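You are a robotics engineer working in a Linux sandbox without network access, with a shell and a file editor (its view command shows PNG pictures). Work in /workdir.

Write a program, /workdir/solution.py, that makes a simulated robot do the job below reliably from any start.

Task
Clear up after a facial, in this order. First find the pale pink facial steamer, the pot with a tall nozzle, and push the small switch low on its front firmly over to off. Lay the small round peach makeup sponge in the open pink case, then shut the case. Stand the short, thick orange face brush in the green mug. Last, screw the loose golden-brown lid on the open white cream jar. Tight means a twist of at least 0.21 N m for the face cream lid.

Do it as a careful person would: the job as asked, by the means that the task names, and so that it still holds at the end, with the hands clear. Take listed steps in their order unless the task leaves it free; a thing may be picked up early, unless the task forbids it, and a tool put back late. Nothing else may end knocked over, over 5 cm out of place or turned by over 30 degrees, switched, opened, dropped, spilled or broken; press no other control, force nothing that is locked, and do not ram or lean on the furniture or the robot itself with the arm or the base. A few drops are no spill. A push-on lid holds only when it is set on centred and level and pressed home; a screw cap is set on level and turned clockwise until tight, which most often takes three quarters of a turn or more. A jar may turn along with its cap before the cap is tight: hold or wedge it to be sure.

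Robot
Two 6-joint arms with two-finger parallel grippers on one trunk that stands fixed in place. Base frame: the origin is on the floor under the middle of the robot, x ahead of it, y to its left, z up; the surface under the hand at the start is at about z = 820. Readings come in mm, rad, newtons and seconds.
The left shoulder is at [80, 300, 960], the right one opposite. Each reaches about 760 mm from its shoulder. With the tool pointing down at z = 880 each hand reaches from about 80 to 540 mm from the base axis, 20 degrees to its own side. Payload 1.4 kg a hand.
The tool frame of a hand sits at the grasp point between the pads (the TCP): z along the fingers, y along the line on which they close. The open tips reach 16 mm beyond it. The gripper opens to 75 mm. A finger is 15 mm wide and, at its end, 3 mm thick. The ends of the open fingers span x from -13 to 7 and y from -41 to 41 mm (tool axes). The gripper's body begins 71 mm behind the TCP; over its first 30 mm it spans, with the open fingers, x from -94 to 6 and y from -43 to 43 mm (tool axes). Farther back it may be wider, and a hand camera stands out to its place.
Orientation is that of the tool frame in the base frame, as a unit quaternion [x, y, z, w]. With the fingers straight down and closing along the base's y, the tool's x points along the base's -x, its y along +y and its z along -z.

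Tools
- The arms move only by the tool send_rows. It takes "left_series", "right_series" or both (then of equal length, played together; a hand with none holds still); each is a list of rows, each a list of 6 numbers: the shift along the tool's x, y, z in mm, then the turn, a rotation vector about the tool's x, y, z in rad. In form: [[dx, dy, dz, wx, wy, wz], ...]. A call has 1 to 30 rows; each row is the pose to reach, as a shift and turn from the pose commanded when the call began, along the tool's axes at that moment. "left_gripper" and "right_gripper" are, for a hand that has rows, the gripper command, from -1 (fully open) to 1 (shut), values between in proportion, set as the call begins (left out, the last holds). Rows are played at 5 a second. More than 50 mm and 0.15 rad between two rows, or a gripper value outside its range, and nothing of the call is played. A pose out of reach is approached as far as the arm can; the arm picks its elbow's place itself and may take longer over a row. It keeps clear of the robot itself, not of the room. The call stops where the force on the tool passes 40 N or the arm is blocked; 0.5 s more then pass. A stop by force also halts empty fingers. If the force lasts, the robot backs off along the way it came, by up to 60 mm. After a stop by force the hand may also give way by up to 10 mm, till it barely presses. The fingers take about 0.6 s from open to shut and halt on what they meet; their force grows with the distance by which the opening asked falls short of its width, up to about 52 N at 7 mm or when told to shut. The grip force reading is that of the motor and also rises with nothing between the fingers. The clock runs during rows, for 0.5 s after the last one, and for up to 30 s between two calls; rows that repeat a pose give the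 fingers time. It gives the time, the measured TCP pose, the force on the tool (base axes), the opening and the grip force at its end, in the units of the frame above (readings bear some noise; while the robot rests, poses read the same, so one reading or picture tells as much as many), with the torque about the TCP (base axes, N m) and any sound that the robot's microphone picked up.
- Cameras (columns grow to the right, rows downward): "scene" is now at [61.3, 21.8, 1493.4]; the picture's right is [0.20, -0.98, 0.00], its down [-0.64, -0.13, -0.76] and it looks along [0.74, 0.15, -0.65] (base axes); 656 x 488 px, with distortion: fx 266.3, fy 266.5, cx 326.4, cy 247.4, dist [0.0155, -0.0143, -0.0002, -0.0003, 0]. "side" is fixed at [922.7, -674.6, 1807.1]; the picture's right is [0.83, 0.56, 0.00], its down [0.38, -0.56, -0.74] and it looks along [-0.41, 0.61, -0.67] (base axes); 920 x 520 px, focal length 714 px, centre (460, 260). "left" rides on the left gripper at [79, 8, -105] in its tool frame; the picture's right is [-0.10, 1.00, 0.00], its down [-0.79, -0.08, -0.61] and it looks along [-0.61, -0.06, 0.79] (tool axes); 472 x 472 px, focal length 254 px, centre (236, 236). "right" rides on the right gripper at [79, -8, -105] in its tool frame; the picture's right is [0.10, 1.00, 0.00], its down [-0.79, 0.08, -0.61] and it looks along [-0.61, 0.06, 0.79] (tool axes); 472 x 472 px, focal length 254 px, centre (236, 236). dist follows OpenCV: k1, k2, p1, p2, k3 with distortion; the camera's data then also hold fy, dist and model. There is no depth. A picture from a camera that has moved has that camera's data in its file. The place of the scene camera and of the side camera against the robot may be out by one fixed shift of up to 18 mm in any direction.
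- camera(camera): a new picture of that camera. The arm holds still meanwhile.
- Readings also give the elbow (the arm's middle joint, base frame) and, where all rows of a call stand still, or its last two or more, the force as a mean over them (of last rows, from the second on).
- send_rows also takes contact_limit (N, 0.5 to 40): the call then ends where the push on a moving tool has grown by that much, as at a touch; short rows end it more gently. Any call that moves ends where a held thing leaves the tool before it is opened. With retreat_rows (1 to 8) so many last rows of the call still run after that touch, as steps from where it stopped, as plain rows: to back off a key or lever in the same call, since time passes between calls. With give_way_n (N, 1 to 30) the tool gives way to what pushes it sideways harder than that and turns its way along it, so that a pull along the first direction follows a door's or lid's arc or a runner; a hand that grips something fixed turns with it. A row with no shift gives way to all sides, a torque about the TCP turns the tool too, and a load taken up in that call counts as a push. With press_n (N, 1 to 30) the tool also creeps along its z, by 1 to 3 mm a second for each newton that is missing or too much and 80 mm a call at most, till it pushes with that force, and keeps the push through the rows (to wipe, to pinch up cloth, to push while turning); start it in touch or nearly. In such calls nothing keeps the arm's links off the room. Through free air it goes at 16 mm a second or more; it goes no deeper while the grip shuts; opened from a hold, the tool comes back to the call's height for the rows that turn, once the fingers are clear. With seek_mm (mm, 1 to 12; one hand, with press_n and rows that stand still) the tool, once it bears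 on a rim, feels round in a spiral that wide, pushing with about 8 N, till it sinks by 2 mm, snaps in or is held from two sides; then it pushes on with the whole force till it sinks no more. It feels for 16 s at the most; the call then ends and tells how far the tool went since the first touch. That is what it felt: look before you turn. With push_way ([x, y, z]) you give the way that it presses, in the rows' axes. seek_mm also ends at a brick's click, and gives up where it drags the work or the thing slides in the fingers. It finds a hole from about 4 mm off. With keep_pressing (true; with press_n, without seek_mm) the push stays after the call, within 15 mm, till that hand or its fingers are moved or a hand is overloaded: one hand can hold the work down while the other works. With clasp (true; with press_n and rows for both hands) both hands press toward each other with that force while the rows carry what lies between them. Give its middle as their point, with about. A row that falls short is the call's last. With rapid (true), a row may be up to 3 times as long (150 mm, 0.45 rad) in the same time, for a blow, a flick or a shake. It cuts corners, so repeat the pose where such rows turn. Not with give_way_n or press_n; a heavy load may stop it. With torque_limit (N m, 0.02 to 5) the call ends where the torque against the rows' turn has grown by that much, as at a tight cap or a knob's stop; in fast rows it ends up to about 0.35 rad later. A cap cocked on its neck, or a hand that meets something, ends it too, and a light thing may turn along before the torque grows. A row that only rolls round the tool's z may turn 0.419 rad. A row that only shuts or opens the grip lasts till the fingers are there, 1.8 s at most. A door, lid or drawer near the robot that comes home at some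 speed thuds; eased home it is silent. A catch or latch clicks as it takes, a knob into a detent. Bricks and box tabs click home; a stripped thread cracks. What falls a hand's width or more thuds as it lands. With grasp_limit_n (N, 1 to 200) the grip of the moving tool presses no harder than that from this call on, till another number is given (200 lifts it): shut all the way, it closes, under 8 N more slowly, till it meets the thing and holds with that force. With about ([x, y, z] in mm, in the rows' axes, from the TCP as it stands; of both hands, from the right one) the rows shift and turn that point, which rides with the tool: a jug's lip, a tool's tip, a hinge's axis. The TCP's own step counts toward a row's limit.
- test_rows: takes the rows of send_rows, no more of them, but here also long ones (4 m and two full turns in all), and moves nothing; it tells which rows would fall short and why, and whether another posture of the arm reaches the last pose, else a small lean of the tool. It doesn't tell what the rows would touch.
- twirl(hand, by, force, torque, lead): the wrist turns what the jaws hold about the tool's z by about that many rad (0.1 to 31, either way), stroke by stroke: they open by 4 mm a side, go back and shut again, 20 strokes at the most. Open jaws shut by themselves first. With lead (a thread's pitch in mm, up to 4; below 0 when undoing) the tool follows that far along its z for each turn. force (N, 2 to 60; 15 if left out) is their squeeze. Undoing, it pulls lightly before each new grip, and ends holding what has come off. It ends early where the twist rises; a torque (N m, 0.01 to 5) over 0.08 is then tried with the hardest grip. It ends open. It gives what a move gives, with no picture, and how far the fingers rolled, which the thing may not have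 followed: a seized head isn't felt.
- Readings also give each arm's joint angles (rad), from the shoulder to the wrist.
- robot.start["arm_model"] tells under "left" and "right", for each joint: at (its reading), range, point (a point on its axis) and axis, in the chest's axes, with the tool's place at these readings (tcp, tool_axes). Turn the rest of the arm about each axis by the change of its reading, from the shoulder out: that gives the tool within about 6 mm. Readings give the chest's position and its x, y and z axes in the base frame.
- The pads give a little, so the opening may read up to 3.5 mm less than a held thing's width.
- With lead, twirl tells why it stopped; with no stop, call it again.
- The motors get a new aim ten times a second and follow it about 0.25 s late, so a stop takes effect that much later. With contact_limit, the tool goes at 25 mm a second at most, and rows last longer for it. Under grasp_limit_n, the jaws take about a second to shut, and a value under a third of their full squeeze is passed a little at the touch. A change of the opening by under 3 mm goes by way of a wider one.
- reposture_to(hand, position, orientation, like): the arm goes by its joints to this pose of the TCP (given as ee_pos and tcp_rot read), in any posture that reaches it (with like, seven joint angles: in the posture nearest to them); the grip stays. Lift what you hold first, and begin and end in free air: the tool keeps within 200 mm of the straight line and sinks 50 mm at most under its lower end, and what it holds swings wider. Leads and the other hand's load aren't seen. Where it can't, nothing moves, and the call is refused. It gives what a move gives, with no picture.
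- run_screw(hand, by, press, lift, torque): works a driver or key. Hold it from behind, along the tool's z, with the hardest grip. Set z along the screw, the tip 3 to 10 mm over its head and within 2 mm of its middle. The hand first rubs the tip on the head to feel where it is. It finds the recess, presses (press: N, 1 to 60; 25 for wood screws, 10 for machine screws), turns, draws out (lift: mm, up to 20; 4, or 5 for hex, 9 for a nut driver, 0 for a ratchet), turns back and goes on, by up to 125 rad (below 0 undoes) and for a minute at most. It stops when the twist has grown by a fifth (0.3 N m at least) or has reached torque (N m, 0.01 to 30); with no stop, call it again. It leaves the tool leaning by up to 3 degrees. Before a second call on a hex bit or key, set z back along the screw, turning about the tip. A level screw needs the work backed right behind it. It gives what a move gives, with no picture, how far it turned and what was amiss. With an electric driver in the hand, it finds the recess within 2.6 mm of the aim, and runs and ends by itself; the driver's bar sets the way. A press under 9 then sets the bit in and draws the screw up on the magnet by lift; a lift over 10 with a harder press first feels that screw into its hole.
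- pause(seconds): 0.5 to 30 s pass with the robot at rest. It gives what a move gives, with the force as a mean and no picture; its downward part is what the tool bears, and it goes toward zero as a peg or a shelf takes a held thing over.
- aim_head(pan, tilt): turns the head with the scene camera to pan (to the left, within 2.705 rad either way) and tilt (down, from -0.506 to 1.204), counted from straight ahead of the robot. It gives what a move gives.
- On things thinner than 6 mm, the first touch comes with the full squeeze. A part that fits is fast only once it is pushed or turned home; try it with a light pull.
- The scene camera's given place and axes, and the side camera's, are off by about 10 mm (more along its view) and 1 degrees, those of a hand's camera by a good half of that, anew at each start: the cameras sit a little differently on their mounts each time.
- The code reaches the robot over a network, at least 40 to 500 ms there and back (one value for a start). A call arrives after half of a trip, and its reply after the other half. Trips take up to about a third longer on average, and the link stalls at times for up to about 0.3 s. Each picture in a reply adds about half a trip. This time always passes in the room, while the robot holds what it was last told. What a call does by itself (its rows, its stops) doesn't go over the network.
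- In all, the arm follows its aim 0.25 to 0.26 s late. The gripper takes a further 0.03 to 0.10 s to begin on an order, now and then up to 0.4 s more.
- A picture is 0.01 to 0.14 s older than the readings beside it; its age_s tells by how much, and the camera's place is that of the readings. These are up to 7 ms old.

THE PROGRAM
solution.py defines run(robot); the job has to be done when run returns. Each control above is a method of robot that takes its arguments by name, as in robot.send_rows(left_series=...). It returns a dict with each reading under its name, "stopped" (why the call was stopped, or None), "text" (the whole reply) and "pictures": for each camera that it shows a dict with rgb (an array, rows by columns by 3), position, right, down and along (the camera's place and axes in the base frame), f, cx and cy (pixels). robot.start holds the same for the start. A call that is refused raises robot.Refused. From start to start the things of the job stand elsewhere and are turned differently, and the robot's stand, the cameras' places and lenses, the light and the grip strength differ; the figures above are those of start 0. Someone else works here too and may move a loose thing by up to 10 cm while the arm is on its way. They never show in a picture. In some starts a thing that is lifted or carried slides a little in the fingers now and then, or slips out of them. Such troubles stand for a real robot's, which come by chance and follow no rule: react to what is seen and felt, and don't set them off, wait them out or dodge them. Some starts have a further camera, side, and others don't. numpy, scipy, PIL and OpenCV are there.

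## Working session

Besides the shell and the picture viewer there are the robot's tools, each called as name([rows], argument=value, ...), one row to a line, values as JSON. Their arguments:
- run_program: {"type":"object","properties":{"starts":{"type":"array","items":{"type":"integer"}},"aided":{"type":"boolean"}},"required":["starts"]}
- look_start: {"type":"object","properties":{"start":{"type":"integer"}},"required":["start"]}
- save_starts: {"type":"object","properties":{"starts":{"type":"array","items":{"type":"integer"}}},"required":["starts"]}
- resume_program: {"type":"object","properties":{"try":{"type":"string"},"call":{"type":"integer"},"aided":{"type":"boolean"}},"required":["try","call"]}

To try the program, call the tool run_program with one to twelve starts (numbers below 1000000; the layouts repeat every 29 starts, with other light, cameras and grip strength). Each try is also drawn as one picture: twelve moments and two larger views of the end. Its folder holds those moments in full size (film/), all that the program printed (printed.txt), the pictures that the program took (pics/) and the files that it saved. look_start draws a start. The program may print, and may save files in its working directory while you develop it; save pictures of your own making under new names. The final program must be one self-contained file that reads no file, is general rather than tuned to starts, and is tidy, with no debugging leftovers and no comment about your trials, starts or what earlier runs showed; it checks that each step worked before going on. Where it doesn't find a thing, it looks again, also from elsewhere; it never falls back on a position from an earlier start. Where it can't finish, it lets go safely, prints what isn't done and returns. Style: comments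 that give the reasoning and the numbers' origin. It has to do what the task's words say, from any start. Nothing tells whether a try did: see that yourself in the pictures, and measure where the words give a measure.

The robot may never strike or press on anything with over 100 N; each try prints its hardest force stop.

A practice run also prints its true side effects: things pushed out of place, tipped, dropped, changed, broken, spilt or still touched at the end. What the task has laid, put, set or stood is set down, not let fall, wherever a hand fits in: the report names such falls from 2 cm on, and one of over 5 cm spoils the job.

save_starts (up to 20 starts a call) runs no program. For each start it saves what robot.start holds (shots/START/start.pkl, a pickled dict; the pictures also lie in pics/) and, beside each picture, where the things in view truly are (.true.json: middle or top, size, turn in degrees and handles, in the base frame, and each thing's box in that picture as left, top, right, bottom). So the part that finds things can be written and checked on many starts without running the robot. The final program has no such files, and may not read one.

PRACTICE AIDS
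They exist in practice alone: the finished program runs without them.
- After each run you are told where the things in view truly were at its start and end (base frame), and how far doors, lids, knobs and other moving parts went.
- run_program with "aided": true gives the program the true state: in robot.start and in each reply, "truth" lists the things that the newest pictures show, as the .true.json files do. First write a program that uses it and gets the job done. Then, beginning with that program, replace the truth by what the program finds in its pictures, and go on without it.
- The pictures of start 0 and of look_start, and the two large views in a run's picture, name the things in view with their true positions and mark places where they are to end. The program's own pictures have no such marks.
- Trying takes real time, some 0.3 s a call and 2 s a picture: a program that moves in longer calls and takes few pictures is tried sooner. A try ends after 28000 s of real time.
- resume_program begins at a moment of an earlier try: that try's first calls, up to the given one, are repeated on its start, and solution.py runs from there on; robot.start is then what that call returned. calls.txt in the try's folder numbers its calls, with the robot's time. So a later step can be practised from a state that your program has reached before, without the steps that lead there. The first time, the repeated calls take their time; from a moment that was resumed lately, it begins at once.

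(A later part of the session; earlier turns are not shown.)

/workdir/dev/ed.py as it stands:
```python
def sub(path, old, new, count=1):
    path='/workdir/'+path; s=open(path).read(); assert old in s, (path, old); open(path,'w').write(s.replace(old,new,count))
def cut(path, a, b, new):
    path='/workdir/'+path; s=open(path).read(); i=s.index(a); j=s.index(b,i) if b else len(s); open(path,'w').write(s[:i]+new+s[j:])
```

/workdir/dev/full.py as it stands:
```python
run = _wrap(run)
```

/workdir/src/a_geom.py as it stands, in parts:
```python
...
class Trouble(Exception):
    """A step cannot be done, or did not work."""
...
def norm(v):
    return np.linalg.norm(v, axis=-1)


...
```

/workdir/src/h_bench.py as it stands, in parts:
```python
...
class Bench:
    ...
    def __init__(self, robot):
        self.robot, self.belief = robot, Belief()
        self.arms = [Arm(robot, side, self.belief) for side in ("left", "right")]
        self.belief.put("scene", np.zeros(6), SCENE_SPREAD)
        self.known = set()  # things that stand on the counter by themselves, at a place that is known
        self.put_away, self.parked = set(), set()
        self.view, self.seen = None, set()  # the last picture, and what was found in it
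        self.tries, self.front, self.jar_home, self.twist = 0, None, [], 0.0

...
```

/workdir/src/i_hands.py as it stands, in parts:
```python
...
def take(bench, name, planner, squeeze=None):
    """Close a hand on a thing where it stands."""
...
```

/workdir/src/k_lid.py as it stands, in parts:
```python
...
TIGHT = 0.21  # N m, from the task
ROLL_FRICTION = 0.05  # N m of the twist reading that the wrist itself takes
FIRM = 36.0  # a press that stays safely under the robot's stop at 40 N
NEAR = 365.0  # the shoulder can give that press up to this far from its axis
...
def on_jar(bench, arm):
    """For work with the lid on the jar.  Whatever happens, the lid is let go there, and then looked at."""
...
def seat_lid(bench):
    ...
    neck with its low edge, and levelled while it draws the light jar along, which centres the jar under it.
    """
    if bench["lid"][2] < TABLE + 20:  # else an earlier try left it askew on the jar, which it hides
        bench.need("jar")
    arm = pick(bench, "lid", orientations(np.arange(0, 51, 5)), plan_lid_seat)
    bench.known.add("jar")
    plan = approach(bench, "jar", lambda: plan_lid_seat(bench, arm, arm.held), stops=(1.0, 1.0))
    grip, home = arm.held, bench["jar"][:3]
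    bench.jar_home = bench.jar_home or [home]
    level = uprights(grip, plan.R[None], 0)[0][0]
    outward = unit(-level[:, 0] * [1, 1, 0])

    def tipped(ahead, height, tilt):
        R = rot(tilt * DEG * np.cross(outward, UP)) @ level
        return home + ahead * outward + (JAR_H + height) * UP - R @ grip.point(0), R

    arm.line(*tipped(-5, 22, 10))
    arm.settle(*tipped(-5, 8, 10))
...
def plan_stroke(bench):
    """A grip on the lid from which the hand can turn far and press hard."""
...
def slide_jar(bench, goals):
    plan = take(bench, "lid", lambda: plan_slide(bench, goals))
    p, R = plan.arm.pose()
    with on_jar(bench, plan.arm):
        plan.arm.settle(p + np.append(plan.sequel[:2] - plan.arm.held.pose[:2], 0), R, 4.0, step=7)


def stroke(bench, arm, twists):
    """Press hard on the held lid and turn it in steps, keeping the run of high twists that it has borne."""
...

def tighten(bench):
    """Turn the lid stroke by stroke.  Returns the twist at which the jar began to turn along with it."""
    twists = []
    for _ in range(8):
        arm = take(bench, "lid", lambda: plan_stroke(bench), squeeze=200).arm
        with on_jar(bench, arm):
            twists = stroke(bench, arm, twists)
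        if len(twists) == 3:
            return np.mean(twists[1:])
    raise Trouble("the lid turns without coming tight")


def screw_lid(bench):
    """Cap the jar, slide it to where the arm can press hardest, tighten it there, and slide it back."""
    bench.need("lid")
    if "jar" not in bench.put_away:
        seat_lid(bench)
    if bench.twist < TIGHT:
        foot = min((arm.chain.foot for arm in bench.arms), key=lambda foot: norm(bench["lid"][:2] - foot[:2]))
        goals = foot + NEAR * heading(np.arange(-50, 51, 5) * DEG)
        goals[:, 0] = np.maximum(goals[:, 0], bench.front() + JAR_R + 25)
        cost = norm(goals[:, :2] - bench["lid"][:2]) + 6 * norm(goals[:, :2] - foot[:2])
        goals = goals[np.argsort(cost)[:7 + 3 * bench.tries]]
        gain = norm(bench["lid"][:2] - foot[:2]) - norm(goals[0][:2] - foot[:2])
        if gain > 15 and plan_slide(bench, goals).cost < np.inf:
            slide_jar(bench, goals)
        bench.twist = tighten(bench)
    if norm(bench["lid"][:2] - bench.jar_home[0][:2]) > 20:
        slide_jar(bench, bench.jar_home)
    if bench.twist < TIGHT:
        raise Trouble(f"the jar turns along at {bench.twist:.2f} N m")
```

```bash
cd /workdir && grep -h 'tighten\|!!!!!\|MOVED\|DROPPED' runs/024_*/out.txt | cut -c1-170; grep ' lid \|tighten\|travel' runs/024_start75/out.txt | sed -n '/ lid /,$p' | grep -v 'look' | cut -c1-230 | tail -62
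```

```text
    tighten -> 0.28
    tighten -> 0.3
    DROPPED ['jar']
    tighten -> 0.33499999999999996
    tighten -> 0.29000000000000004
    tighten -> 0.175
!!!!! #199 Trouble('the jar turns along at 0.17 N m') ['screw_lid']
    tighten -> 0.30500000000000005
    tighten -> 0.27
#118 lid None [466.2  89.5 844.5] F [ 0.6 -0.9 -2.7] Tz 0.0 w 59.9 gap [0.04, 0.98, 0.08, -0.33, 0.12, -0.27] [(462, 92, 851, -91, 0), (564, 126, 843, -99, 0)] 8
#118 travel left [560.3 120.5 936.7] q [-22.  44.  38. -20.  15.  29.] lean 30
#129 lid None [561.3 121.  867.4] F [ 0.3 -1.3  1.9] Tz 0.06 w 59.9 gap [-0.05, -0.88, 0.15, -0.28, -0.33, -0.19] [(560, 125, 876, -51, 10), (564, 126, 843, -99, 0)] 48
#130 lid None [565.  120.8 862.8] F [-7.1  2.5  0.2] Tz 0.06 w 59.9 gap [0.26, -1.1, -1.0, 0.03, -0.37, -0.49] [(564, 124, 871, -51, 10), (565, 125, 843, -100, 0)] 49
#131 lid None [572.7 121.5 858.4] F [-8.2  3.  -0.2] Tz -0.01 w 59.9 gap [0.3, -1.6, -1.31, 0.45, -0.06, 0.23] [(572, 126, 866, -51, 0), (572, 126, 843, -103, 0)] 52
#132 lid 10.0 [570.5 120.7 856.4] F [ 1.8 -1.1 10.2] Tz -0.06 w 59.9 gap [0.11, -3.72, 2.14, 3.72, -1.28, 0.35] [(572, 125, 866, -51, 0), (572, 125, 843, -103, 0)] 52
#133 lid 14.0 [571.2 123.5 854.9] F [ 0.4 -0.3 14.5] Tz 0.1 w 59.9 gap [-0.12, -5.92, 2.17, 3.79, 3.23, -1.18] [(572, 125, 865, -139, 1), (572, 125, 843, -104, 1)] 325
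#134 lid 0.0 [573.8 121.7 858.3] F [-3.   1.5 -0.2] Tz 0.03 w 59.9 gap [-0.22, 0.32, 0.61, -0.07, 0.85, -0.35] [(571, 125, 865, -140, 1), (571, 125, 844, -105, 1)] 325
#137 travel left [554.6 131.1 916.8] q [-19.  50.  54. -34.  -1.  -1.] lean 30
#146 lid None [407.1 174.7 857.7] F [ 5.2 -0.7 -0. ] Tz -0.09 w 59.8 gap [-0.38, 0.42, 0.45, 0.26, 0.22, 0.19] [(404, 179, 865, -140, 1), (404, 178, 844, -105, 1)] 325
#147 lid None [406.3 174.4 857.6] F [ 3.6 -0.3  0. ] Tz 0.0 w 59.8 gap [-0.45, 0.48, 0.61, 0.83, -0.12, 0.03] [(404, 178, 865, -140, 1), (404, 178, 844, -105, 1)] 325
#150 travel left [397.5 175.5 921.7] q [-20.  70.  79. -19.   2.  10.] lean 10
#165 lid 36.0 [401.2 175.4 851.1] F [-1.5 -0.2 31.8] Tz 0.0 w 59.9 gap [-0.07, -8.13, 5.39, -0.64, -0.97, 0.47] [(404, 179, 865, -140, 0), (404, 179, 843, -106, 0)] 326
#166 lid 36.0 [401.2 175.3 850.8] F [-0.3 -0.6 36.4] Tz 0.02 w 59.9 gap [-0.05, -8.65, 6.35, -2.17, -0.97, 0.46] [(404, 179, 865, -140, 0), (404, 179, 843, -106, 0)] 326
#167 lid 36.0 [400.5 173.5 850.5] F [ 1.3 -0.2 37.3] Tz 0.07 w 59.9 gap [-0.1, -8.92, 6.05, -1.69, -1.53, -0.48] [(404, 179, 864, -154, 0), (404, 179, 843, -106, 0)] 312
#168 lid 36.0 [400.6 173.9 850.4] F [-0.1 -0.  35.2] Tz 0.12 w 59.9 gap [-0.34, -9.03, 6.01, -1.04, -1.7, -0.53] [(404, 179, 864, -169, 0), (404, 179, 843, -106, 0)] 297
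#169 lid 36.0 [400.6 173.6 850.4] F [ 1.9  1.  36.4] Tz 0.08 w 59.9 gap [-0.3, -9.2, 5.87, -0.55, -2.18, -1.05] [(404, 178, 864, 177, 0), (404, 178, 843, -106, 0)] 283
#170 lid 36.0 [400.7 173.6 850.3] F [-0.9  1.1 35.5] Tz 0.09 w 59.9 gap [-0.52, -9.05, 6.13, -0.62, -1.96, -0.78] [(404, 178, 864, 161, 0), (404, 178, 843, -106, 0)] 267
#171 lid 36.0 [400.8 173.7 850. ] F [-1.3  1.1 35. ] Tz 0.13 w 59.9 gap [-0.61, -8.98, 6.25, -0.51, -1.95, -1.22] [(404, 178, 864, 147, 0), (404, 178, 843, -106, 0)] 253
#172 lid 36.0 [400.2 172.3 850.1] F [ 2.2 -0.3 36.5] Tz 0.27 w 59.9 gap [-0.56, -8.91, 6.45, -0.62, -1.51, -1.94] [(403, 177, 864, 133, 0), (403, 177, 843, -111, 0)] 244
#173 lid 36.0 [397.1 169.7 850.1] F [-0.8 -0.2 35.5] Tz 0.22 w 59.9 gap [-0.11, -9.0, 6.3, -0.89, -0.68, -2.38] [(400, 174, 864, 118, 0), (400, 174, 843, -123, 0)] 241
#174 lid 36.0 [394.1 170.5 849.9] F [-1.3 -1.6 35.8] Tz 0.23 w 59.9 gap [0.07, -8.96, 6.25, -1.68, 0.25, -2.3] [(396, 173, 864, 103, 0), (396, 173, 843, -136, 0)] 239
#175 lid 0.0 [402.4 173.5 857.8] F [-3.8  0.   0. ] Tz 0.05 w 59.9 gap [-0.21, 0.32, 0.27, -1.03, 1.09, 0.18] [(398, 176, 864, 100, 1), (398, 176, 844, -139, 1)] 239
    tighten -> 0.175
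#178 travel left [386.1 179.8 919.8] q [-20.  85. 101. -40.   0.   0.] lean 25
#196 lid None [563.7 122.3 856.6] F [-8.8  2.2  0. ] Tz 0.04 w 59.9 gap [0.17, -0.65, -0.45, -0.18, -0.29, -0.43] [(559, 125, 864, 100, 0), (559, 125, 843, -139, 0)] 239
#200 travel left [544.9 127.7 917.2] q [-20.  47.  47. -25.  -0.  -0.] lean 25
#219 lid None [406.  175.7 857.8] F [ 5.  -1.6 -0.2] Tz -0.01 w 59.9 gap [-0.54, 0.63, 0.24, 0.17, 0.48, 0.58] [(403, 179, 864, 100, 0), (403, 179, 843, -139, 0)] 239
#222 travel left [397.9 176.7 920.9] q [-20.  70.  79. -19.   2.  10.] lean 10
#236 lid 35.0 [400.8 174.3 850.7] F [ 1.2 -0.4 30.5] Tz -0.02 w 57.8 gap [0.1, -7.75, 5.52, -0.55, -0.96, 0.4] [(403, 179, 864, 100, 0), (403, 179, 843, -139, 0)] 239
#237 lid 35.0 [400.9 174.3 850.4] F [ 2.5 -0.5 34.9] Tz -0.05 w 57.8 gap [0.07, -8.57, 5.94, -1.49, -0.91, 0.44] [(403, 179, 864, 100, 0), (403, 179, 843, -139, 0)] 239
#238 lid 35.0 [399.8 174.6 849.9] F [-2.7  0.7 33. ] Tz 0.37 w 57.8 gap [-0.39, -8.71, 5.5, -1.32, -1.54, -2.11] [(403, 180, 864, 88, 0), (403, 180, 843, -148, 0)] 236
#239 lid 35.0 [401.  175.7 850. ] F [-2.5  1.6 34.4] Tz 0.34 w 57.8 gap [-0.62, -8.97, 6.08, -1.38, -2.0, -2.24] [(404, 181, 864, 73, 0), (404, 182, 843, -162, 0)] 235
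#240 lid 35.0 [401.5 175.4 850.2] F [-1.5  1.5 35. ] Tz 0.37 w 57.8 gap [-0.71, -9.12, 5.96, -0.88, -2.2, -2.79] [(404, 181, 864, 59, 0), (404, 181, 843, -173, 0)] 232
#241 lid 0.0 [407.5 175.4 857.6] F [-5.   2.2  0.2] Tz 0.05 w 57.8 gap [-0.46, 0.18, 0.17, 0.01, 0.3, -0.52] [(405, 181, 864, 56, 0), (405, 181, 843, -176, 0)] 232
    tighten -> 0.30500000000000005
#244 travel left [390.7 184.5 919. ] q [-19.  84. 100. -41.  -0.  -1.] lean 25
#258 lid None [563.  122.5 856.6] F [-6.8  2.9  0. ] Tz -0.01 w 58.5 gap [-0.13, -0.58, -1.15, 0.06, -0.01, 0.08] [(559, 127, 864, 56, 0), (559, 128, 843, -176, 0)] 232
```

```bash
cd /workdir && cat dev/c13.py; python3 dev/c13.py 024 | cut -c1-220 | head -40
```

```text
import re,glob,sys,numpy as np
rows=[]
for f in sorted(sum([glob.glob(f'runs/{p}*/out.txt') for p in sys.argv[1:]],[])):
    rel0=None; o=[]
    for l in open(f):
        m=re.match(r'#\d+ lid (\S+) \[(.*?)\] F \[(.*?)\] Tz (\S+) w \S+ .* (\d+)$',l.strip())
        if not m: continue
        if m[1]=='None': rel0=last=int(m[5]); tot=0; continue
        rel=int(m[5]); tot+=(last-rel+20)%360-20; last=rel
        N=float(m[1]); F=[float(x) for x in m[3].split()]; p=[float(x) for x in m[2].split()]
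        if N>0: rows.append((tot,N,F[2],float(m[4]))); o.append(f'{tot}:{m[4]}'+(f'({F[2]:.0f})' if N>25 else ''))
    if o: print(f.split('/')[1][1:],'r%.0f'%np.hypot(p[0]-60,p[1]-300),' '.join(o))
r=np.array(rows)
for N in (10,14,20):
    k=(r[:,1]==N)&(r[:,0]<142); print(N,k.sum(),r[k,3].mean().round(3),r[k,3].std().round(3))
for a in range(140,180,4):
    k=(r[:,0]>=a)&(r[:,0]<a+4)
    if k.any(): print(a+1.5,k.sum(),r[k,3].mean().round(3),r[k,3].std().round(3),r[k,2].mean().round())
24_start19 r333 0:0.02 108:0.12 108:0.03(31) 108:0.03(36) 122:0.08(35) 138:0.11(36) 152:0.07(34) 165:0.25(35) 177:0.34(34) 179:0.32(35)
24_start45 r338 0:-0.01 107:0.07 107:0.01(32) 107:-0.02(36) 120:0.13(36) 135:0.09(35) 150:0.09(34) 163:0.27(35) 171:0.35(35) 174:0.35(35)
24_start71 r367 0:0.03 109:0.04 0:0.01(32) 0:0.03(36) 15:0.06(36) 29:0.04(36) 43:0.07(36) 56:0.16(36) 66:0.27(34) 66:0.25(36) 66:0.17(35) 66:0.2(35) 66:-0.01(32) 66:0.04(36) 71:0.42(36) 72:0.35(35)
24_start72 r360 0:-0.04 88:0.07 0:-0.06(30) 0:-0.03(36) 14:0.11(35) 29:0.1(36) 44:0.12(34) 59:0.08(34) 72:0.19(35) 85:0.36(36) 89:0.36(36) 89:0.06(30) 89:0.02(36) 89:0.32(36)
24_start75 r369 0:-0.06 87:0.1 -1:0.0(32) -1:0.02(36) 13:0.07(37) 28:0.12(35) 42:0.08(36) 58:0.09(36) 72:0.13(35) 81:0.27(36) 84:0.22(36) 86:0.23(36) 0:-0.02(30) 0:-0.05(35) 3:0.37(33) 4:0.34(34) 7:0.37(35)
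24_start76 r367 0:0.04 75:0.11 0:0.0(31) 0:0.02(36) 14:0.08(36) 29:0.07(35) 44:0.04(35) 58:0.04(36) 72:0.02(36) 87:0.13(37) 96:0.21(35) 104:0.29(36) 104:0.03(32) 104:0.04(37) 105:0.35(36)
10 6 -0.003 0.037
14 6 0.085 0.028
20 0 nan nan
149.5 1 0.09 0.0 34.0
153.5 1 0.07 0.0 34.0
161.5 1 0.27 0.0 35.0
165.5 1 0.25 0.0 35.0
169.5 1 0.35 0.0 35.0
173.5 1 0.35 0.0 35.0
177.5 2 0.33 0.01 34.0/workdir/dev/c13.py:15: RuntimeWarning: Mean of empty slice.
  k=(r[:,1]==N)&(r[:,0]<142); print(N,k.sum(),r[k,3].mean().round(3),r[k,3].std().round(3))
numpy/_core/_methods.py:144: RuntimeWarning: invalid value encountered in scalar divide
  ret = ret.dtype.type(ret / rcount)
numpy/_core/_methods.py:222: RuntimeWarning: Degrees of freedom <= 0 for slice
  ret = _var(a, axis=axis, dtype=dtype, out=out, ddof=ddof,
numpy/_core/_methods.py:180: RuntimeWarning: invalid value encountered in divide
  arrmean = um.true_divide(arrmean, div, out=arrmean,
numpy/_core/_methods.py:214: RuntimeWarning: invalid value encountered in scalar divide
  ret = ret.dtype.type(ret / rcount)
```

```bash
cd /workdir && python3 - <<'E'
import sys; sys.path.insert(0,'dev')
from ed import *
cut('src/k_lid.py','def tighten(bench):','def screw_lid','''def tighten(bench):
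    """Turn the lid stroke by stroke.  Returns the greatest twist at which the jar turned along with it.

    A jar that has begun to creep sideways turns along more easily, so a scant result is bettered with a fresh grip.
    """
    twists, results = [], []
    for _ in range(9):
        arm = take(bench, "lid", lambda: plan_stroke(bench), squeeze=200).arm
        with on_jar(bench, arm):
            twists = stroke(bench, arm, twists)
        if len(twists) == 3:
            results.append(np.mean(twists[1:]))
            if results[-1] > TIGHT + TWIST_NOISE or len(results) == 3:
                return max(results)
            twists = twists[-1:]
    raise Trouble("the lid turns without coming tight")


''')
sub('src/k_lid.py','FIRM = 36.0','TWIST_NOISE = 0.06  # N m; twice the scatter of that friction\nFIRM = 36.0')
sub('src/k_lid.py','    bench.jar_home = bench.jar_home or [home]\n','    bench.homes.setdefault("jar", home)\n')
sub('src/k_lid.py','''    if norm(bench["lid"][:2] - bench.jar_home[0][:2]) > 20:
        slide_jar(bench, bench.jar_home)''','''    if norm(bench["lid"][:2] - bench.homes["jar"][:2]) > 20:
        slide_jar(bench, [bench.homes["jar"]])''')
sub('src/h_bench.py','self.tries, self.front, self.jar_home, self.twist = 0, None, [], 0.0','self.tries, self.front, self.homes, self.twist = 0, None, {}, 0.0')
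E
./build.sh dev/full.py; grep -h "held" runs/024_start7[12]/out.txt | cut -c1-70 | head -24
```

```text
    held [-2.6 -0.   6.4] [-44.7  -0.1] w 37.4
    held [-2.6 -0.   6.4] [-44.7  -0.1] w 37.4
    held [-2.6 -0.   6.4] [-44.7  -0.1] w 37.4
    held [-4.4 -0.1  3.2] [-41.2   0.1] w 20.2
    held [-4.3 -0.1  3.4] [-41.1   0.1] w 20.2
    held [ 3.7 -0.1 10.1] [-15.2   0.3] w 59.2
    held [ 3.8 -0.1 10. ] [-15.2   0.2] w 59.2
    held [ 3.4 -0.   5.9] [-40.5  -0.1] w 39.0
    held [ 3.4 -0.   5.9] [-40.5  -0.1] w 39.0
    held [ 3.4 -0.   5.9] [-40.5  -0.1] w 39.0
    held [-2.7 -0.  -1.6] [-21.6   0.7] w 19.8
    held [-3.1 -0.1 -1.4] [-21.7   0.7] w 19.8
    held [ 0.8 -0.1 10. ] [-24.4   0.2] w 60.2
    held [ 1.  -0.   9.7] [-24.5   0.1] w 60.2
```

run_program(starts=[78,79,23,82,83,84,109,88], aided=true)

```text
start 78: the program ran to its end; ended at 378 s after 209 calls; force stops 0; side effects: none; picture: runs/025_start78/film.png
truly, at the start (base frame, mm): steamer switch middle [726.0, 165.0, 836.0], turned to 9.0 degrees (shut -9.0, open 9.0); makeup sponge middle [610.0, 30.0, 834.0]; travel soap case top [436.0, -146.0, 823.0], turned 149.0 degrees; travel soap case lid middle [415.0, -181.0, 892.0], turned to 100.0 degrees (shut 0.0, open 140.0); silicone face brush middle [473.0, 306.0, 879.0], turned -63.0 degrees; mint mug top [459.0, 448.0, 824.0], turned -14.0 degrees; face cream jar middle [599.0, 156.0, 843.0], turned 158.0 degrees; electric toothbrush middle [419.0, -380.0, 840.0], turned -90.0 degrees; mouthwash bottle middle [450.0, -450.0, 904.0], turned -90.0 degrees; tooth mug middle [474.0, 444.0, 869.0], turned -14.0 degrees; travel soap case middle [436.0, -146.0, 838.0], turned 149.0 degrees; mouthwash cap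 middle [450.0, -450.0, 982.0], turned -90.0 degrees; electric toothbrush middle [429.0, -495.0, 840.0], turned -90.0 degrees; face cream lid middle [470.0, 90.0, 826.0], turned -90.0 degrees; nail polish cap middle [650.0, -200.0, 858.0], turned -90.0 degrees; folded glasses middle [650.0, 420.0, 841.0], turned -85.0 degrees
truly, at the end (base frame, mm): steamer switch middle [726.0, 165.0, 836.0], turned to -9.0 degrees (shut -9.0, open 9.0); makeup sponge middle [436.0, -146.0, 838.0]; travel soap case top [440.0, -143.0, 823.0], turned 150.0 degrees; travel soap case lid middle [440.0, -143.0, 859.0], turned to 0.1 degrees (shut 0.0, open 140.0); silicone face brush middle [462.0, 448.0, 883.0], turned -53.0 degrees; mint mug top [459.0, 448.0, 824.0], turned -14.0 degrees; face cream jar middle [594.0, 156.0, 843.0], turned 138.0 degrees; face cream lid middle [594.0, 156.0, 864.0], turned 125.0 degrees; comb middle [765.0, 310.0, 822.0], turned -82.0 degrees; facial steamer middle [815.0, 160.0, 927.0], turned -90.0 degrees; folded glasses middle [650.0, 420.0, 841.0], turned -85.0 degrees; UV start key middle [842.0, 305.0, 865.0], slid to -0.0 (shut 0.0, open 3.0); tooth mug middle [474.0, 444.0, 869.0], turned -14.0 degrees; steamer nozzle middle [857.0, 160.0, 1056.0], turned to -0.0 degrees (shut 0.0, open 45.0); gel nail tip middle [740.0, -107.0, 849.0], turned -90.0 degrees; gel nail tip middle [740.0, -126.0, 849.0], turned -90.0 degrees
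truly, parts that move: steamer switch turns from -9 (shut) to 9 (open) degrees: 9 at the start, -9 to 9 on the way, -9 at the end; travel soap case lid turns from 0 (shut) to 140 (open) degrees: 100 at the start, 0.1 to 100 on the way, 0.1 at the end; hand soap pump slides from 0 (shut) to 12 (open) mm: -0 at the start, -0 to -0 on the way, -0 at the end; left bench drawer slides from 0 (shut) to 400 (open) mm: 0 at the start, 0 to 0 on the way, 0 at the end; steamer nozzle turns from 0 (shut) to 45 (open) degrees: -0 at the start, -0 to -0 on the way, -0 at the end; UV start key slides from 0 (shut) to 3 (open) mm: -0 at the start, -0 to -0 on the way, -0 at the end; middle bench drawer slides from 0 (shut) to 400 (open) mm: 0 at the start, 0 to 0 on the way, 0 at the end
All done.

start 79: the program ran to its end; ended at 319 s after 178 calls; force stops 0; side effects: none; picture: runs/025_start79/film.png
truly, at the start (base frame, mm): steamer switch middle [726.0, 165.0, 836.0], turned to 9.0 degrees (shut -9.0, open 9.0); makeup sponge middle [610.0, 30.0, 834.0]; travel soap case top [608.0, -79.0, 823.0], turned -140.0 degrees; travel soap case lid middle [634.0, -110.0, 892.0], turned to 100.0 degrees (shut 0.0, open 140.0); silicone face brush middle [553.0, 193.0, 879.0], turned 16.0 degrees; mint mug top [540.0, 557.0, 824.0], turned -162.0 degrees; face cream jar middle [426.0, 186.0, 843.0], turned 92.0 degrees; electric toothbrush middle [419.0, -380.0, 840.0], turned -90.0 degrees; mouthwash bottle middle [450.0, -450.0, 904.0], turned -90.0 degrees; mouthwash cap middle [450.0, -450.0, 982.0], turned -90.0 degrees; electric toothbrush middle [429.0, -495.0, 840.0], turned -90.0 degrees; face cream lid middle [470.0, 90.0, 826.0], turned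 -90.0 degrees; folded glasses middle [650.0, 420.0, 841.0], turned -85.0 degrees; nail polish cap middle [650.0, -200.0, 858.0], turned -90.0 degrees; nail polish bottle middle [650.0, -200.0, 837.0], turned -90.0 degrees; left bench drawer middle [560.0, 396.0, 669.0], slid to 0.0 (shut 0.0, open 400.0)
truly, at the end (base frame, mm): steamer switch middle [726.0, 165.0, 836.0], turned to -9.0 degrees (shut -9.0, open 9.0); makeup sponge middle [609.0, -82.0, 838.0]; travel soap case top [607.0, -78.0, 823.0], turned -140.0 degrees; travel soap case lid middle [607.0, -78.0, 859.0], turned to 0.0 degrees (shut 0.0, open 140.0); silicone face brush middle [538.0, 557.0, 883.0], turned 66.0 degrees; mint mug top [540.0, 557.0, 824.0], turned -162.0 degrees; face cream jar middle [416.0, 192.0, 843.0], turned 63.0 degrees; face cream lid middle [416.0, 192.0, 864.0], turned 74.0 degrees; folded glasses middle [650.0, 420.0, 841.0], turned -85.0 degrees; left bench drawer middle [560.0, 396.0, 669.0], slid to 0.0 (shut 0.0, open 400.0); travel soap case middle [607.0, -78.0, 838.0], turned -140.0 degrees; tooth mug middle [525.0, 552.0, 869.0], turned -162.0 degrees; comb middle [765.0, 310.0, 822.0], turned -82.0 degrees; mouthwash cap middle [450.0, -450.0, 982.0], turned -90.0 degrees; facial steamer middle [814.0, 160.0, 927.0], turned -90.0 degrees; mouthwash bottle middle [450.0, -450.0, 904.0], turned -90.0 degrees
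truly, parts that move: steamer switch turns from -9 (shut) to 9 (open) degrees: 9 at the start, -9 to 9 on the way, -9 at the end; travel soap case lid turns from 0 (shut) to 140 (open) degrees: 100 at the start, 0 to 100 on the way, 0 at the end; left bench drawer slides from 0 (shut) to 400 (open) mm: 0 at the start, 0 to 0 on the way, 0 at the end; middle bench drawer slides from 0 (shut) to 400 (open) mm: 0 at the start, 0 to 0 on the way, 0 at the end; hand soap pump slides from 0 (shut) to 12 (open) mm: -0 at the start, -0 to -0 on the way, -0 at the end; ultrasonic start key slides from 0 (shut) to 3 (open) mm: -0 at the start, -0 to -0 on the way, -0 at the end; steamer nozzle turns from 0 (shut) to 45 (open) degrees: -0 at the start, -0 to -0 on the way, -0 at the end; UV start key slides from 0 (shut) to 3 (open) mm: -0 at the start, -0 to -0 on the way, -0 at the end
All done.

start 23: the program ran to its end; ended at 386 s after 210 calls; force stops 0; side effects: none; picture: runs/025_start23/film.png
truly, at the start (base frame, mm): steamer switch middle [726.0, 165.0, 836.0], turned to 9.0 degrees (shut -9.0, open 9.0); makeup sponge middle [610.0, 30.0, 834.0]; travel soap case top [441.0, -21.0, 823.0], turned 25.0 degrees; travel soap case lid middle [424.0, 16.0, 892.0], turned to 100.0 degrees (shut 0.0, open 140.0); silicone face brush middle [557.0, 180.0, 879.0], turned 127.0 degrees; mint mug top [469.0, 514.0, 824.0], turned 27.0 degrees; face cream jar middle [560.0, 99.0, 843.0], turned -68.0 degrees; electric toothbrush middle [419.0, -380.0, 840.0], turned -90.0 degrees; mouthwash bottle middle [450.0, -450.0, 904.0], turned -90.0 degrees; mouthwash cap middle [450.0, -450.0, 982.0], turned -90.0 degrees; electric toothbrush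 middle [429.0, -495.0, 840.0], turned -90.0 degrees; tooth mug middle [483.0, 521.0, 869.0], turned 27.0 degrees; face cream lid middle [470.0, 90.0, 826.0], turned -90.0 degrees; nail polish cap middle [650.0, -200.0, 858.0], turned -90.0 degrees; folded glasses middle [650.0, 420.0, 841.0], turned -85.0 degrees; nail polish bottle middle [650.0, -200.0, 837.0], turned -90.0 degrees
truly, at the end (base frame, mm): steamer switch middle [726.0, 165.0, 836.0], turned to -9.0 degrees (shut -9.0, open 9.0); makeup sponge middle [450.0, -35.0, 838.0]; travel soap case top [449.0, -31.0, 823.0], turned 26.0 degrees; travel soap case lid middle [449.0, -32.0, 859.0], turned to -0.0 degrees (shut 0.0, open 140.0); silicone face brush middle [471.0, 514.0, 883.0], turned 167.0 degrees; face cream jar middle [557.0, 99.0, 843.0], turned -99.0 degrees; face cream lid middle [557.0, 99.0, 864.0], turned 104.0 degrees; travel soap case middle [449.0, -31.0, 838.0], turned 26.0 degrees; facial steamer middle [814.0, 160.0, 927.0], turned -90.0 degrees; comb middle [765.0, 310.0, 822.0], turned -82.0 degrees; nail polish cap middle [650.0, -200.0, 858.0], turned -90.0 degrees; nail tip stand middle [740.0, -145.0, 833.0], turned -90.0 degrees; nail polish bottle middle [650.0, -200.0, 837.0], turned -90.0 degrees; folded glasses middle [650.0, 420.0, 841.0], turned -85.0 degrees; gel nail tip middle [740.0, -164.0, 849.0], turned -90.0 degrees; steamer nozzle middle [856.0, 160.0, 1056.0], turned to -0.0 degrees (shut 0.0, open 45.0)
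truly, parts that move: steamer switch turns from -9 (shut) to 9 (open) degrees: 9 at the start, -9 to 9 on the way, -9 at the end; travel soap case lid turns from 0 (shut) to 140 (open) degrees: 100 at the start, -0 to 100 on the way, -0 at the end; left bench drawer slides from 0 (shut) to 400 (open) mm: 0 at the start, 0 to 0 on the way, 0 at the end; steamer nozzle turns from 0 (shut) to 45 (open) degrees: -0 at the start, -0 to -0 on the way, -0 at the end; middle bench drawer slides from 0 (shut) to 400 (open) mm: 0 at the start, 0 to 0 on the way, 0 at the end; UV start key slides from 0 (shut) to 3 (open) mm: -0 at the start, -0 to -0 on the way, -0 at the end; ultrasonic start key slides from 0 (shut) to 3 (open) mm: -0 at the start, -0 to -0 on the way, -0 at the end; hand soap pump slides from 0 (shut) to 12 (open) mm: -0 at the start, -0 to -0 on the way, -0 at the end
All done.

start 82: the program ran to its end; ended at 334 s after 181 calls; force stops 0; side effects: none; picture: runs/025_start82/film.png
truly, at the start (base frame, mm): steamer switch middle [726.0, 265.0, 836.0], turned to 9.0 degrees (shut -9.0, open 9.0); makeup sponge middle [610.0, 130.0, 834.0]; travel soap case top [372.0, 31.0, 823.0], turned 20.0 degrees; travel soap case lid middle [358.0, 69.0, 892.0], turned to 100.0 degrees (shut 0.0, open 140.0); silicone face brush middle [551.0, 468.0, 879.0], turned 136.0 degrees; mint mug top [404.0, 559.0, 824.0], turned -27.0 degrees; face cream jar middle [412.0, 364.0, 843.0], turned -141.0 degrees; mouthwash bottle middle [450.0, -350.0, 904.0], turned -90.0 degrees; electric toothbrush middle [419.0, -280.0, 840.0], turned -90.0 degrees; mouthwash cap middle [450.0, -350.0, 982.0], turned -90.0 degrees; face cream lid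 middle [470.0, 190.0, 826.0], turned -90.0 degrees; electric toothbrush middle [429.0, -395.0, 840.0], turned -90.0 degrees; hand soap bottle middle [520.0, -450.0, 886.0], turned -90.0 degrees; hand soap pump middle [509.0, -450.0, 975.0], slid to -0.0 (shut 0.0, open 12.0); tooth mug middle [418.0, 552.0, 869.0], turned -27.0 degrees; travel soap case middle [372.0, 31.0, 838.0], turned 20.0 degrees
truly, at the end (base frame, mm): steamer switch middle [726.0, 265.0, 836.0], turned to -9.0 degrees (shut -9.0, open 9.0); makeup sponge middle [375.0, 26.0, 838.0]; travel soap case top [375.0, 26.0, 823.0], turned 20.0 degrees; travel soap case lid middle [375.0, 25.0, 859.0], turned to -0.0 degrees (shut 0.0, open 140.0); silicone face brush middle [406.0, 558.0, 883.0], turned 136.0 degrees; mint mug top [404.0, 559.0, 824.0], turned -27.0 degrees; face cream jar middle [421.0, 361.0, 843.0], turned 157.0 degrees; face cream lid middle [421.0, 361.0, 864.0], turned 54.0 degrees; tooth mug middle [418.0, 552.0, 869.0], turned -27.0 degrees; folded glasses middle [650.0, 520.0, 841.0], turned -85.0 degrees; left bench drawer middle [560.0, 496.0, 669.0], slid to 0.0 (shut 0.0, open 400.0); travel soap case middle [375.0, 26.0, 838.0], turned 20.0 degrees; comb middle [765.0, 410.0, 822.0], turned -82.0 degrees; jade bangle middle [755.0, 540.0, 825.0], turned -90.0 degrees; toothbrush middle [450.0, -551.0, 827.0], turned -90.0 degrees; facial steamer middle [815.0, 260.0, 927.0], turned -90.0 degrees
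truly, parts that move: steamer switch turns from -9 (shut) to 9 (open) degrees: 9 at the start, -9 to 9 on the way, -9 at the end; travel soap case lid turns from 0 (shut) to 140 (open) degrees: 100 at the start, -0 to 100 on the way, -0 at the end; hand soap pump slides from 0 (shut) to 12 (open) mm: -0 at the start, -0 to -0 on the way, -0 at the end; left bench drawer slides from 0 (shut) to 400 (open) mm: 0 at the start, 0 to 0 on the way, 0 at the end; UV start key slides from 0 (shut) to 3 (open) mm: -0 at the start, -0 to -0 on the way, -0 at the end; middle bench drawer slides from 0 (shut) to 400 (open) mm: 0 at the start, 0 to 0 on the way, 0 at the end; steamer nozzle turns from 0 (shut) to 45 (open) degrees: -0 at the start, -0 to -0 on the way, -0 at the end; toothbrush key slides from 0 (shut) to 3 (open) mm: 0.3 at the start, 0.3 to 0.3 on the way, 0.3 at the end
All done.

start 83: the program ran to its end; ended at 441 s after 232 calls; force stops 0; side effects: none; picture: runs/025_start83/film.png
truly, at the start (base frame, mm): steamer switch middle [726.0, 215.0, 836.0], turned to 9.0 degrees (shut -9.0, open 9.0); makeup sponge middle [610.0, 80.0, 834.0]; travel soap case top [404.0, 43.0, 823.0], turned 167.0 degrees; travel soap case lid middle [395.0, 3.0, 892.0], turned to 100.0 degrees (shut 0.0, open 140.0); silicone face brush middle [655.0, 309.0, 879.0], turned -119.0 degrees; mint mug top [525.0, 457.0, 824.0], turned 115.0 degrees; face cream jar middle [556.0, 322.0, 843.0], turned 58.0 degrees; electric toothbrush middle [419.0, -330.0, 840.0], turned -90.0 degrees; mouthwash bottle middle [450.0, -400.0, 904.0], turned -90.0 degrees; mouthwash cap middle [450.0, -400.0, 982.0], turned -90.0 degrees; electric toothbrush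 middle [429.0, -445.0, 840.0], turned -90.0 degrees; face cream lid middle [470.0, 140.0, 826.0], turned -90.0 degrees; tooth mug middle [518.0, 471.0, 869.0], turned 115.0 degrees; hand soap bottle middle [520.0, -500.0, 886.0], turned -90.0 degrees; travel soap case middle [404.0, 43.0, 838.0], turned 167.0 degrees; nail polish cap middle [650.0, -150.0, 858.0], turned -90.0 degrees
truly, at the end (base frame, mm): steamer switch middle [726.0, 215.0, 836.0], turned to -9.0 degrees (shut -9.0, open 9.0); makeup sponge middle [404.0, 43.0, 838.0]; travel soap case top [404.0, 47.0, 823.0], turned 166.0 degrees; travel soap case lid middle [404.0, 47.0, 859.0], turned to -0.0 degrees (shut 0.0, open 140.0); silicone face brush middle [521.0, 456.0, 883.0], turned -107.0 degrees; mint mug top [525.0, 457.0, 824.0], turned 115.0 degrees; face cream jar middle [554.0, 315.0, 843.0], turned 8.0 degrees; face cream lid middle [554.0, 315.0, 864.0], turned 141.0 degrees; tooth mug middle [518.0, 471.0, 869.0], turned 115.0 degrees; folded glasses middle [650.0, 470.0, 841.0], turned -85.0 degrees; comb middle [765.0, 360.0, 822.0], turned -82.0 degrees; left bench drawer middle [560.0, 446.0, 669.0], slid to 0.0 (shut 0.0, open 400.0); jade bangle middle [755.0, 490.0, 825.0], turned -90.0 degrees; UV start key middle [842.0, 355.0, 865.0], slid to -0.0 (shut 0.0, open 3.0); facial steamer middle [814.0, 210.0, 927.0], turned -90.0 degrees; travel soap case middle [404.0, 47.0, 838.0], turned 166.0 degrees
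truly, parts that move: steamer switch turns from -9 (shut) to 9 (open) degrees: 9 at the start, -9 to 9 on the way, -9 at the end; travel soap case lid turns from 0 (shut) to 140 (open) degrees: 100 at the start, -0 to 100 on the way, -0 at the end; hand soap pump slides from 0 (shut) to 12 (open) mm: -0 at the start, -0 to -0 on the way, -0 at the end; left bench drawer slides from 0 (shut) to 400 (open) mm: 0 at the start, 0 to 0 on the way, 0 at the end; UV start key slides from 0 (shut) to 3 (open) mm: -0 at the start, -0 to -0 on the way, -0 at the end; steamer nozzle turns from 0 (shut) to 45 (open) degrees: -0 at the start, -0 to -0 on the way, -0 at the end; middle bench drawer slides from 0 (shut) to 400 (open) mm: 0 at the start, 0 to 0 on the way, 0 at the end; UV steriliser lid turns from 0 (shut) to 100 (open) degrees: -0 at the start, -0 to -0 on the way, -0 at the end
All done.

start 84: the program ran to its end; ended at 323 s after 163 calls; force stops 0; side effects: none; picture: runs/025_start84/film.png
truly, at the start (base frame, mm): steamer switch middle [676.0, 165.0, 836.0], turned to 9.0 degrees (shut -9.0, open 9.0); makeup sponge middle [560.0, 30.0, 834.0]; travel soap case top [402.0, -30.0, 823.0], turned -164.0 degrees; travel soap case lid middle [413.0, -69.0, 892.0], turned to 100.0 degrees (shut 0.0, open 140.0); silicone face brush middle [460.0, 318.0, 879.0], turned -44.0 degrees; mint mug top [403.0, 504.0, 824.0], turned 159.0 degrees; face cream jar middle [371.0, 230.0, 843.0], turned 37.0 degrees; electric toothbrush middle [369.0, -380.0, 840.0], turned -90.0 degrees; mouthwash bottle middle [400.0, -450.0, 904.0], turned -90.0 degrees; mouthwash cap middle [400.0, -450.0, 982.0], turned -90.0 degrees; electric toothbrush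 middle [379.0, -495.0, 840.0], turned -90.0 degrees; tooth mug middle [388.0, 510.0, 869.0], turned 159.0 degrees; face cream lid middle [420.0, 90.0, 826.0], turned -90.0 degrees; nail polish cap middle [600.0, -200.0, 858.0], turned -90.0 degrees; nail polish bottle middle [600.0, -200.0, 837.0], turned -90.0 degrees; folded glasses middle [600.0, 420.0, 841.0], turned -85.0 degrees
truly, at the end (base frame, mm): steamer switch middle [676.0, 165.0, 836.0], turned to -9.0 degrees (shut -9.0, open 9.0); makeup sponge middle [400.0, -29.0, 838.0]; travel soap case top [402.0, -26.0, 823.0], turned -164.0 degrees; travel soap case lid middle [402.0, -26.0, 859.0], turned to -0.0 degrees (shut 0.0, open 140.0); silicone face brush middle [403.0, 506.0, 883.0], turned -14.0 degrees; mint mug top [403.0, 504.0, 824.0], turned 159.0 degrees; face cream jar middle [421.0, 276.0, 843.0], turned 23.0 degrees; face cream lid middle [421.0, 276.0, 864.0], turned 122.0 degrees; tooth mug middle [388.0, 510.0, 869.0], turned 159.0 degrees; folded glasses middle [600.0, 420.0, 841.0], turned -85.0 degrees; left bench drawer middle [510.0, 396.0, 669.0], slid to 0.0 (shut 0.0, open 400.0); comb middle [715.0, 310.0, 822.0], turned -82.0 degrees; travel soap case middle [402.0, -26.0, 838.0], turned -164.0 degrees; mouthwash cap middle [400.0, -450.0, 982.0], turned -90.0 degrees; jade bangle middle [705.0, 440.0, 825.0], turned -90.0 degrees; mouthwash bottle middle [400.0, -450.0, 904.0], turned -90.0 degrees
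truly, parts that move: steamer switch turns from -9 (shut) to 9 (open) degrees: 9 at the start, -9 to 9 on the way, -9 at the end; travel soap case lid turns from 0 (shut) to 140 (open) degrees: 100 at the start, 0 to 100 on the way, -0 at the end; left bench drawer slides from 0 (shut) to 400 (open) mm: 0 at the start, 0 to 0 on the way, 0 at the end; middle bench drawer slides from 0 (shut) to 400 (open) mm: 0 at the start, 0 to 0 on the way, 0 at the end; UV start key slides from 0 (shut) to 3 (open) mm: -0 at the start, -0 to -0 on the way, -0 at the end; steamer nozzle turns from 0 (shut) to 45 (open) degrees: -0 at the start, -0 to -0 on the way, -0 at the end; hand soap pump slides from 0 (shut) to 12 (open) mm: -0 at the start, -0 to -0 on the way, -0 at the end
All done.

start 109: the program ran to its end; ended at 324 s after 156 calls; force stops 0; side effects: none; picture: runs/025_start109/film.png
truly, at the start (base frame, mm): steamer switch middle [726.0, 165.0, 836.0], turned to 9.0 degrees (shut -9.0, open 9.0); makeup sponge middle [610.0, 30.0, 834.0]; travel soap case top [589.0, -67.0, 823.0], turned 154.0 degrees; travel soap case lid middle [571.0, -103.0, 892.0], turned to 100.0 degrees (shut 0.0, open 140.0); silicone face brush middle [475.0, 311.0, 879.0], turned -158.0 degrees; mint mug top [404.0, 476.0, 824.0], turned 16.0 degrees; face cream jar middle [421.0, 180.0, 843.0], turned -120.0 degrees; electric toothbrush middle [419.0, -380.0, 840.0], turned -90.0 degrees; mouthwash bottle middle [450.0, -450.0, 904.0], turned -90.0 degrees; tooth mug middle [419.0, 480.0, 869.0], turned 16.0 degrees; mouthwash cap middle [450.0, -450.0, 982.0], turned -90.0 degrees; electric toothbrush middle [429.0, -495.0, 840.0], turned -90.0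 degrees; face cream lid middle [470.0, 90.0, 826.0], turned -90.0 degrees; folded glasses middle [650.0, 420.0, 841.0], turned -85.0 degrees; nail polish cap middle [650.0, -200.0, 858.0], turned -90.0 degrees; nail polish bottle middle [650.0, -200.0, 837.0], turned -90.0 degrees
truly, at the end (base frame, mm): steamer switch middle [726.0, 165.0, 836.0], turned to -9.0 degrees (shut -9.0, open 9.0); makeup sponge middle [591.0, -69.0, 838.0]; travel soap case top [591.0, -64.0, 823.0], turned 154.0 degrees; travel soap case lid middle [591.0, -64.0, 859.0], turned to -0.0 degrees (shut 0.0, open 140.0); silicone face brush middle [405.0, 477.0, 883.0], turned -138.0 degrees; mint mug top [404.0, 476.0, 824.0], turned 15.0 degrees; face cream jar middle [426.0, 179.0, 843.0], turned -143.0 degrees; face cream lid middle [426.0, 179.0, 864.0], turned 80.0 degrees; tooth mug middle [419.0, 480.0, 869.0], turned 15.0 degrees; travel soap case middle [591.0, -64.0, 838.0], turned 154.0 degrees; folded glasses middle [650.0, 420.0, 841.0], turned -85.0 degrees; left bench drawer middle [560.0, 396.0, 669.0], slid to 0.0 (shut 0.0, open 400.0); mouthwash cap middle [450.0, -450.0, 982.0], turned -90.0 degrees; mouthwash bottle middle [450.0, -450.0, 904.0], turned -90.0 degrees; facial steamer middle [814.0, 160.0, 927.0], turned -90.0 degrees; jade bangle middle [755.0, 440.0, 825.0], turned -90.0 degrees
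truly, parts that move: steamer switch turns from -9 (shut) to 9 (open) degrees: 9 at the start, -9 to 9 on the way, -9 at the end; travel soap case lid turns from 0 (shut) to 140 (open) degrees: 100 at the start, -0 to 100 on the way, -0 at the end; hand soap pump slides from 0 (shut) to 12 (open) mm: -0 at the start, -0 to -0 on the way, -0 at the end; left bench drawer slides from 0 (shut) to 400 (open) mm: 0 at the start, 0 to 0 on the way, 0 at the end; middle bench drawer slides from 0 (shut) to 400 (open) mm: 0 at the start, 0 to 0 on the way, 0 at the end; steamer nozzle turns from 0 (shut) to 45 (open) degrees: -0 at the start, -0 to -0 on the way, -0 at the end; UV start key slides from 0 (shut) to 3 (open) mm: -0 at the start, -0 to -0 on the way, -0 at the end
All done.

start 88: the program ran to its end; ended at 470 s after 261 calls; force stops 0; side effects: none; picture: runs/025_start88/film.png
truly, at the start (base frame, mm): steamer switch middle [776.0, 115.0, 836.0], turned to 9.0 degrees (shut -9.0, open 9.0); makeup sponge middle [660.0, -20.0, 834.0]; travel soap case top [669.0, -133.0, 823.0], turned 63.0 degrees; travel soap case lid middle [633.0, -114.0, 892.0], turned to 100.0 degrees (shut 0.0, open 140.0); silicone face brush middle [629.0, 193.0, 879.0], turned -152.0 degrees; mint mug top [454.0, 385.0, 824.0], turned -99.0 degrees; face cream jar middle [473.0, 139.0, 843.0], turned -84.0 degrees; tooth mug middle [451.0, 370.0, 869.0], turned -99.0 degrees; electric toothbrush middle [469.0, -430.0, 840.0], turned -90.0 degrees; mouthwash bottle middle [500.0, -500.0, 904.0], turned -90.0 degrees; electric toothbrush middle [479.0, -545.0, 840.0], turned -90.0 degrees; nail polish cap middle [700.0, -250.0, 858.0], turned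 -90.0 degrees; nail polish bottle middle [700.0, -250.0, 837.0], turned -90.0 degrees; middle bench drawer middle [610.0, -201.0, 669.0], slid to 0.0 (shut 0.0, open 400.0); travel soap case middle [669.0, -133.0, 838.0], turned 63.0 degrees; face cream lid middle [520.0, 40.0, 826.0], turned -90.0 degrees
truly, at the end (base frame, mm): steamer switch middle [776.0, 115.0, 836.0], turned to -9.0 degrees (shut -9.0, open 9.0); makeup sponge middle [675.0, -134.0, 838.0]; travel soap case top [671.0, -134.0, 823.0], turned 63.0 degrees; travel soap case lid middle [671.0, -134.0, 859.0], turned to -0.0 degrees (shut 0.0, open 140.0); silicone face brush middle [451.0, 385.0, 883.0], turned -153.0 degrees; mint mug top [454.0, 385.0, 824.0], turned -99.0 degrees; face cream jar middle [471.0, 137.0, 843.0], turned 174.0 degrees; face cream lid middle [471.0, 137.0, 864.0], turned -1.0 degrees; tooth mug middle [452.0, 370.0, 869.0], turned -99.0 degrees; folded glasses middle [700.0, 370.0, 841.0], turned -85.0 degrees; travel soap case middle [671.0, -134.0, 838.0], turned 63.0 degrees; left bench drawer middle [610.0, 346.0, 669.0], slid to 0.0 (shut 0.0, open 400.0); comb middle [815.0, 260.0, 822.0], turned -82.0 degrees; mouthwash cap middle [500.0, -500.0, 982.0], turned -90.0 degrees; facial steamer middle [865.0, 110.0, 927.0], turned -90.0 degrees; mouthwash bottle middle [500.0, -500.0, 904.0], turned -90.0 degrees
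truly, parts that move: steamer switch turns from -9 (shut) to 9 (open) degrees: 9 at the start, -9 to 9 on the way, -9 at the end; travel soap case lid turns from 0 (shut) to 140 (open) degrees: 100 at the start, -0 to 100 on the way, -0 at the end; middle bench drawer slides from 0 (shut) to 400 (open) mm: 0 at the start, 0 to 0 on the way, 0 at the end; left bench drawer slides from 0 (shut) to 400 (open) mm: 0 at the start, 0 to 0 on the way, 0 at the end; UV start key slides from 0 (shut) to 3 (open) mm: -0 at the start, -0 to -0 on the way, -0 at the end; steamer nozzle turns from 0 (shut) to 45 (open) degrees: -0 at the start, -0 to -0 on the way, -0 at the end; toothbrush key slides from 0 (shut) to 3 (open) mm: 0.3 at the start, 0.3 to 0.3 on the way, 0.3 at the end; hand soap pump slides from 0 (shut) to 12 (open) mm: -0 at the start, -0 to -0 on the way, -0 at the end
All done.
```

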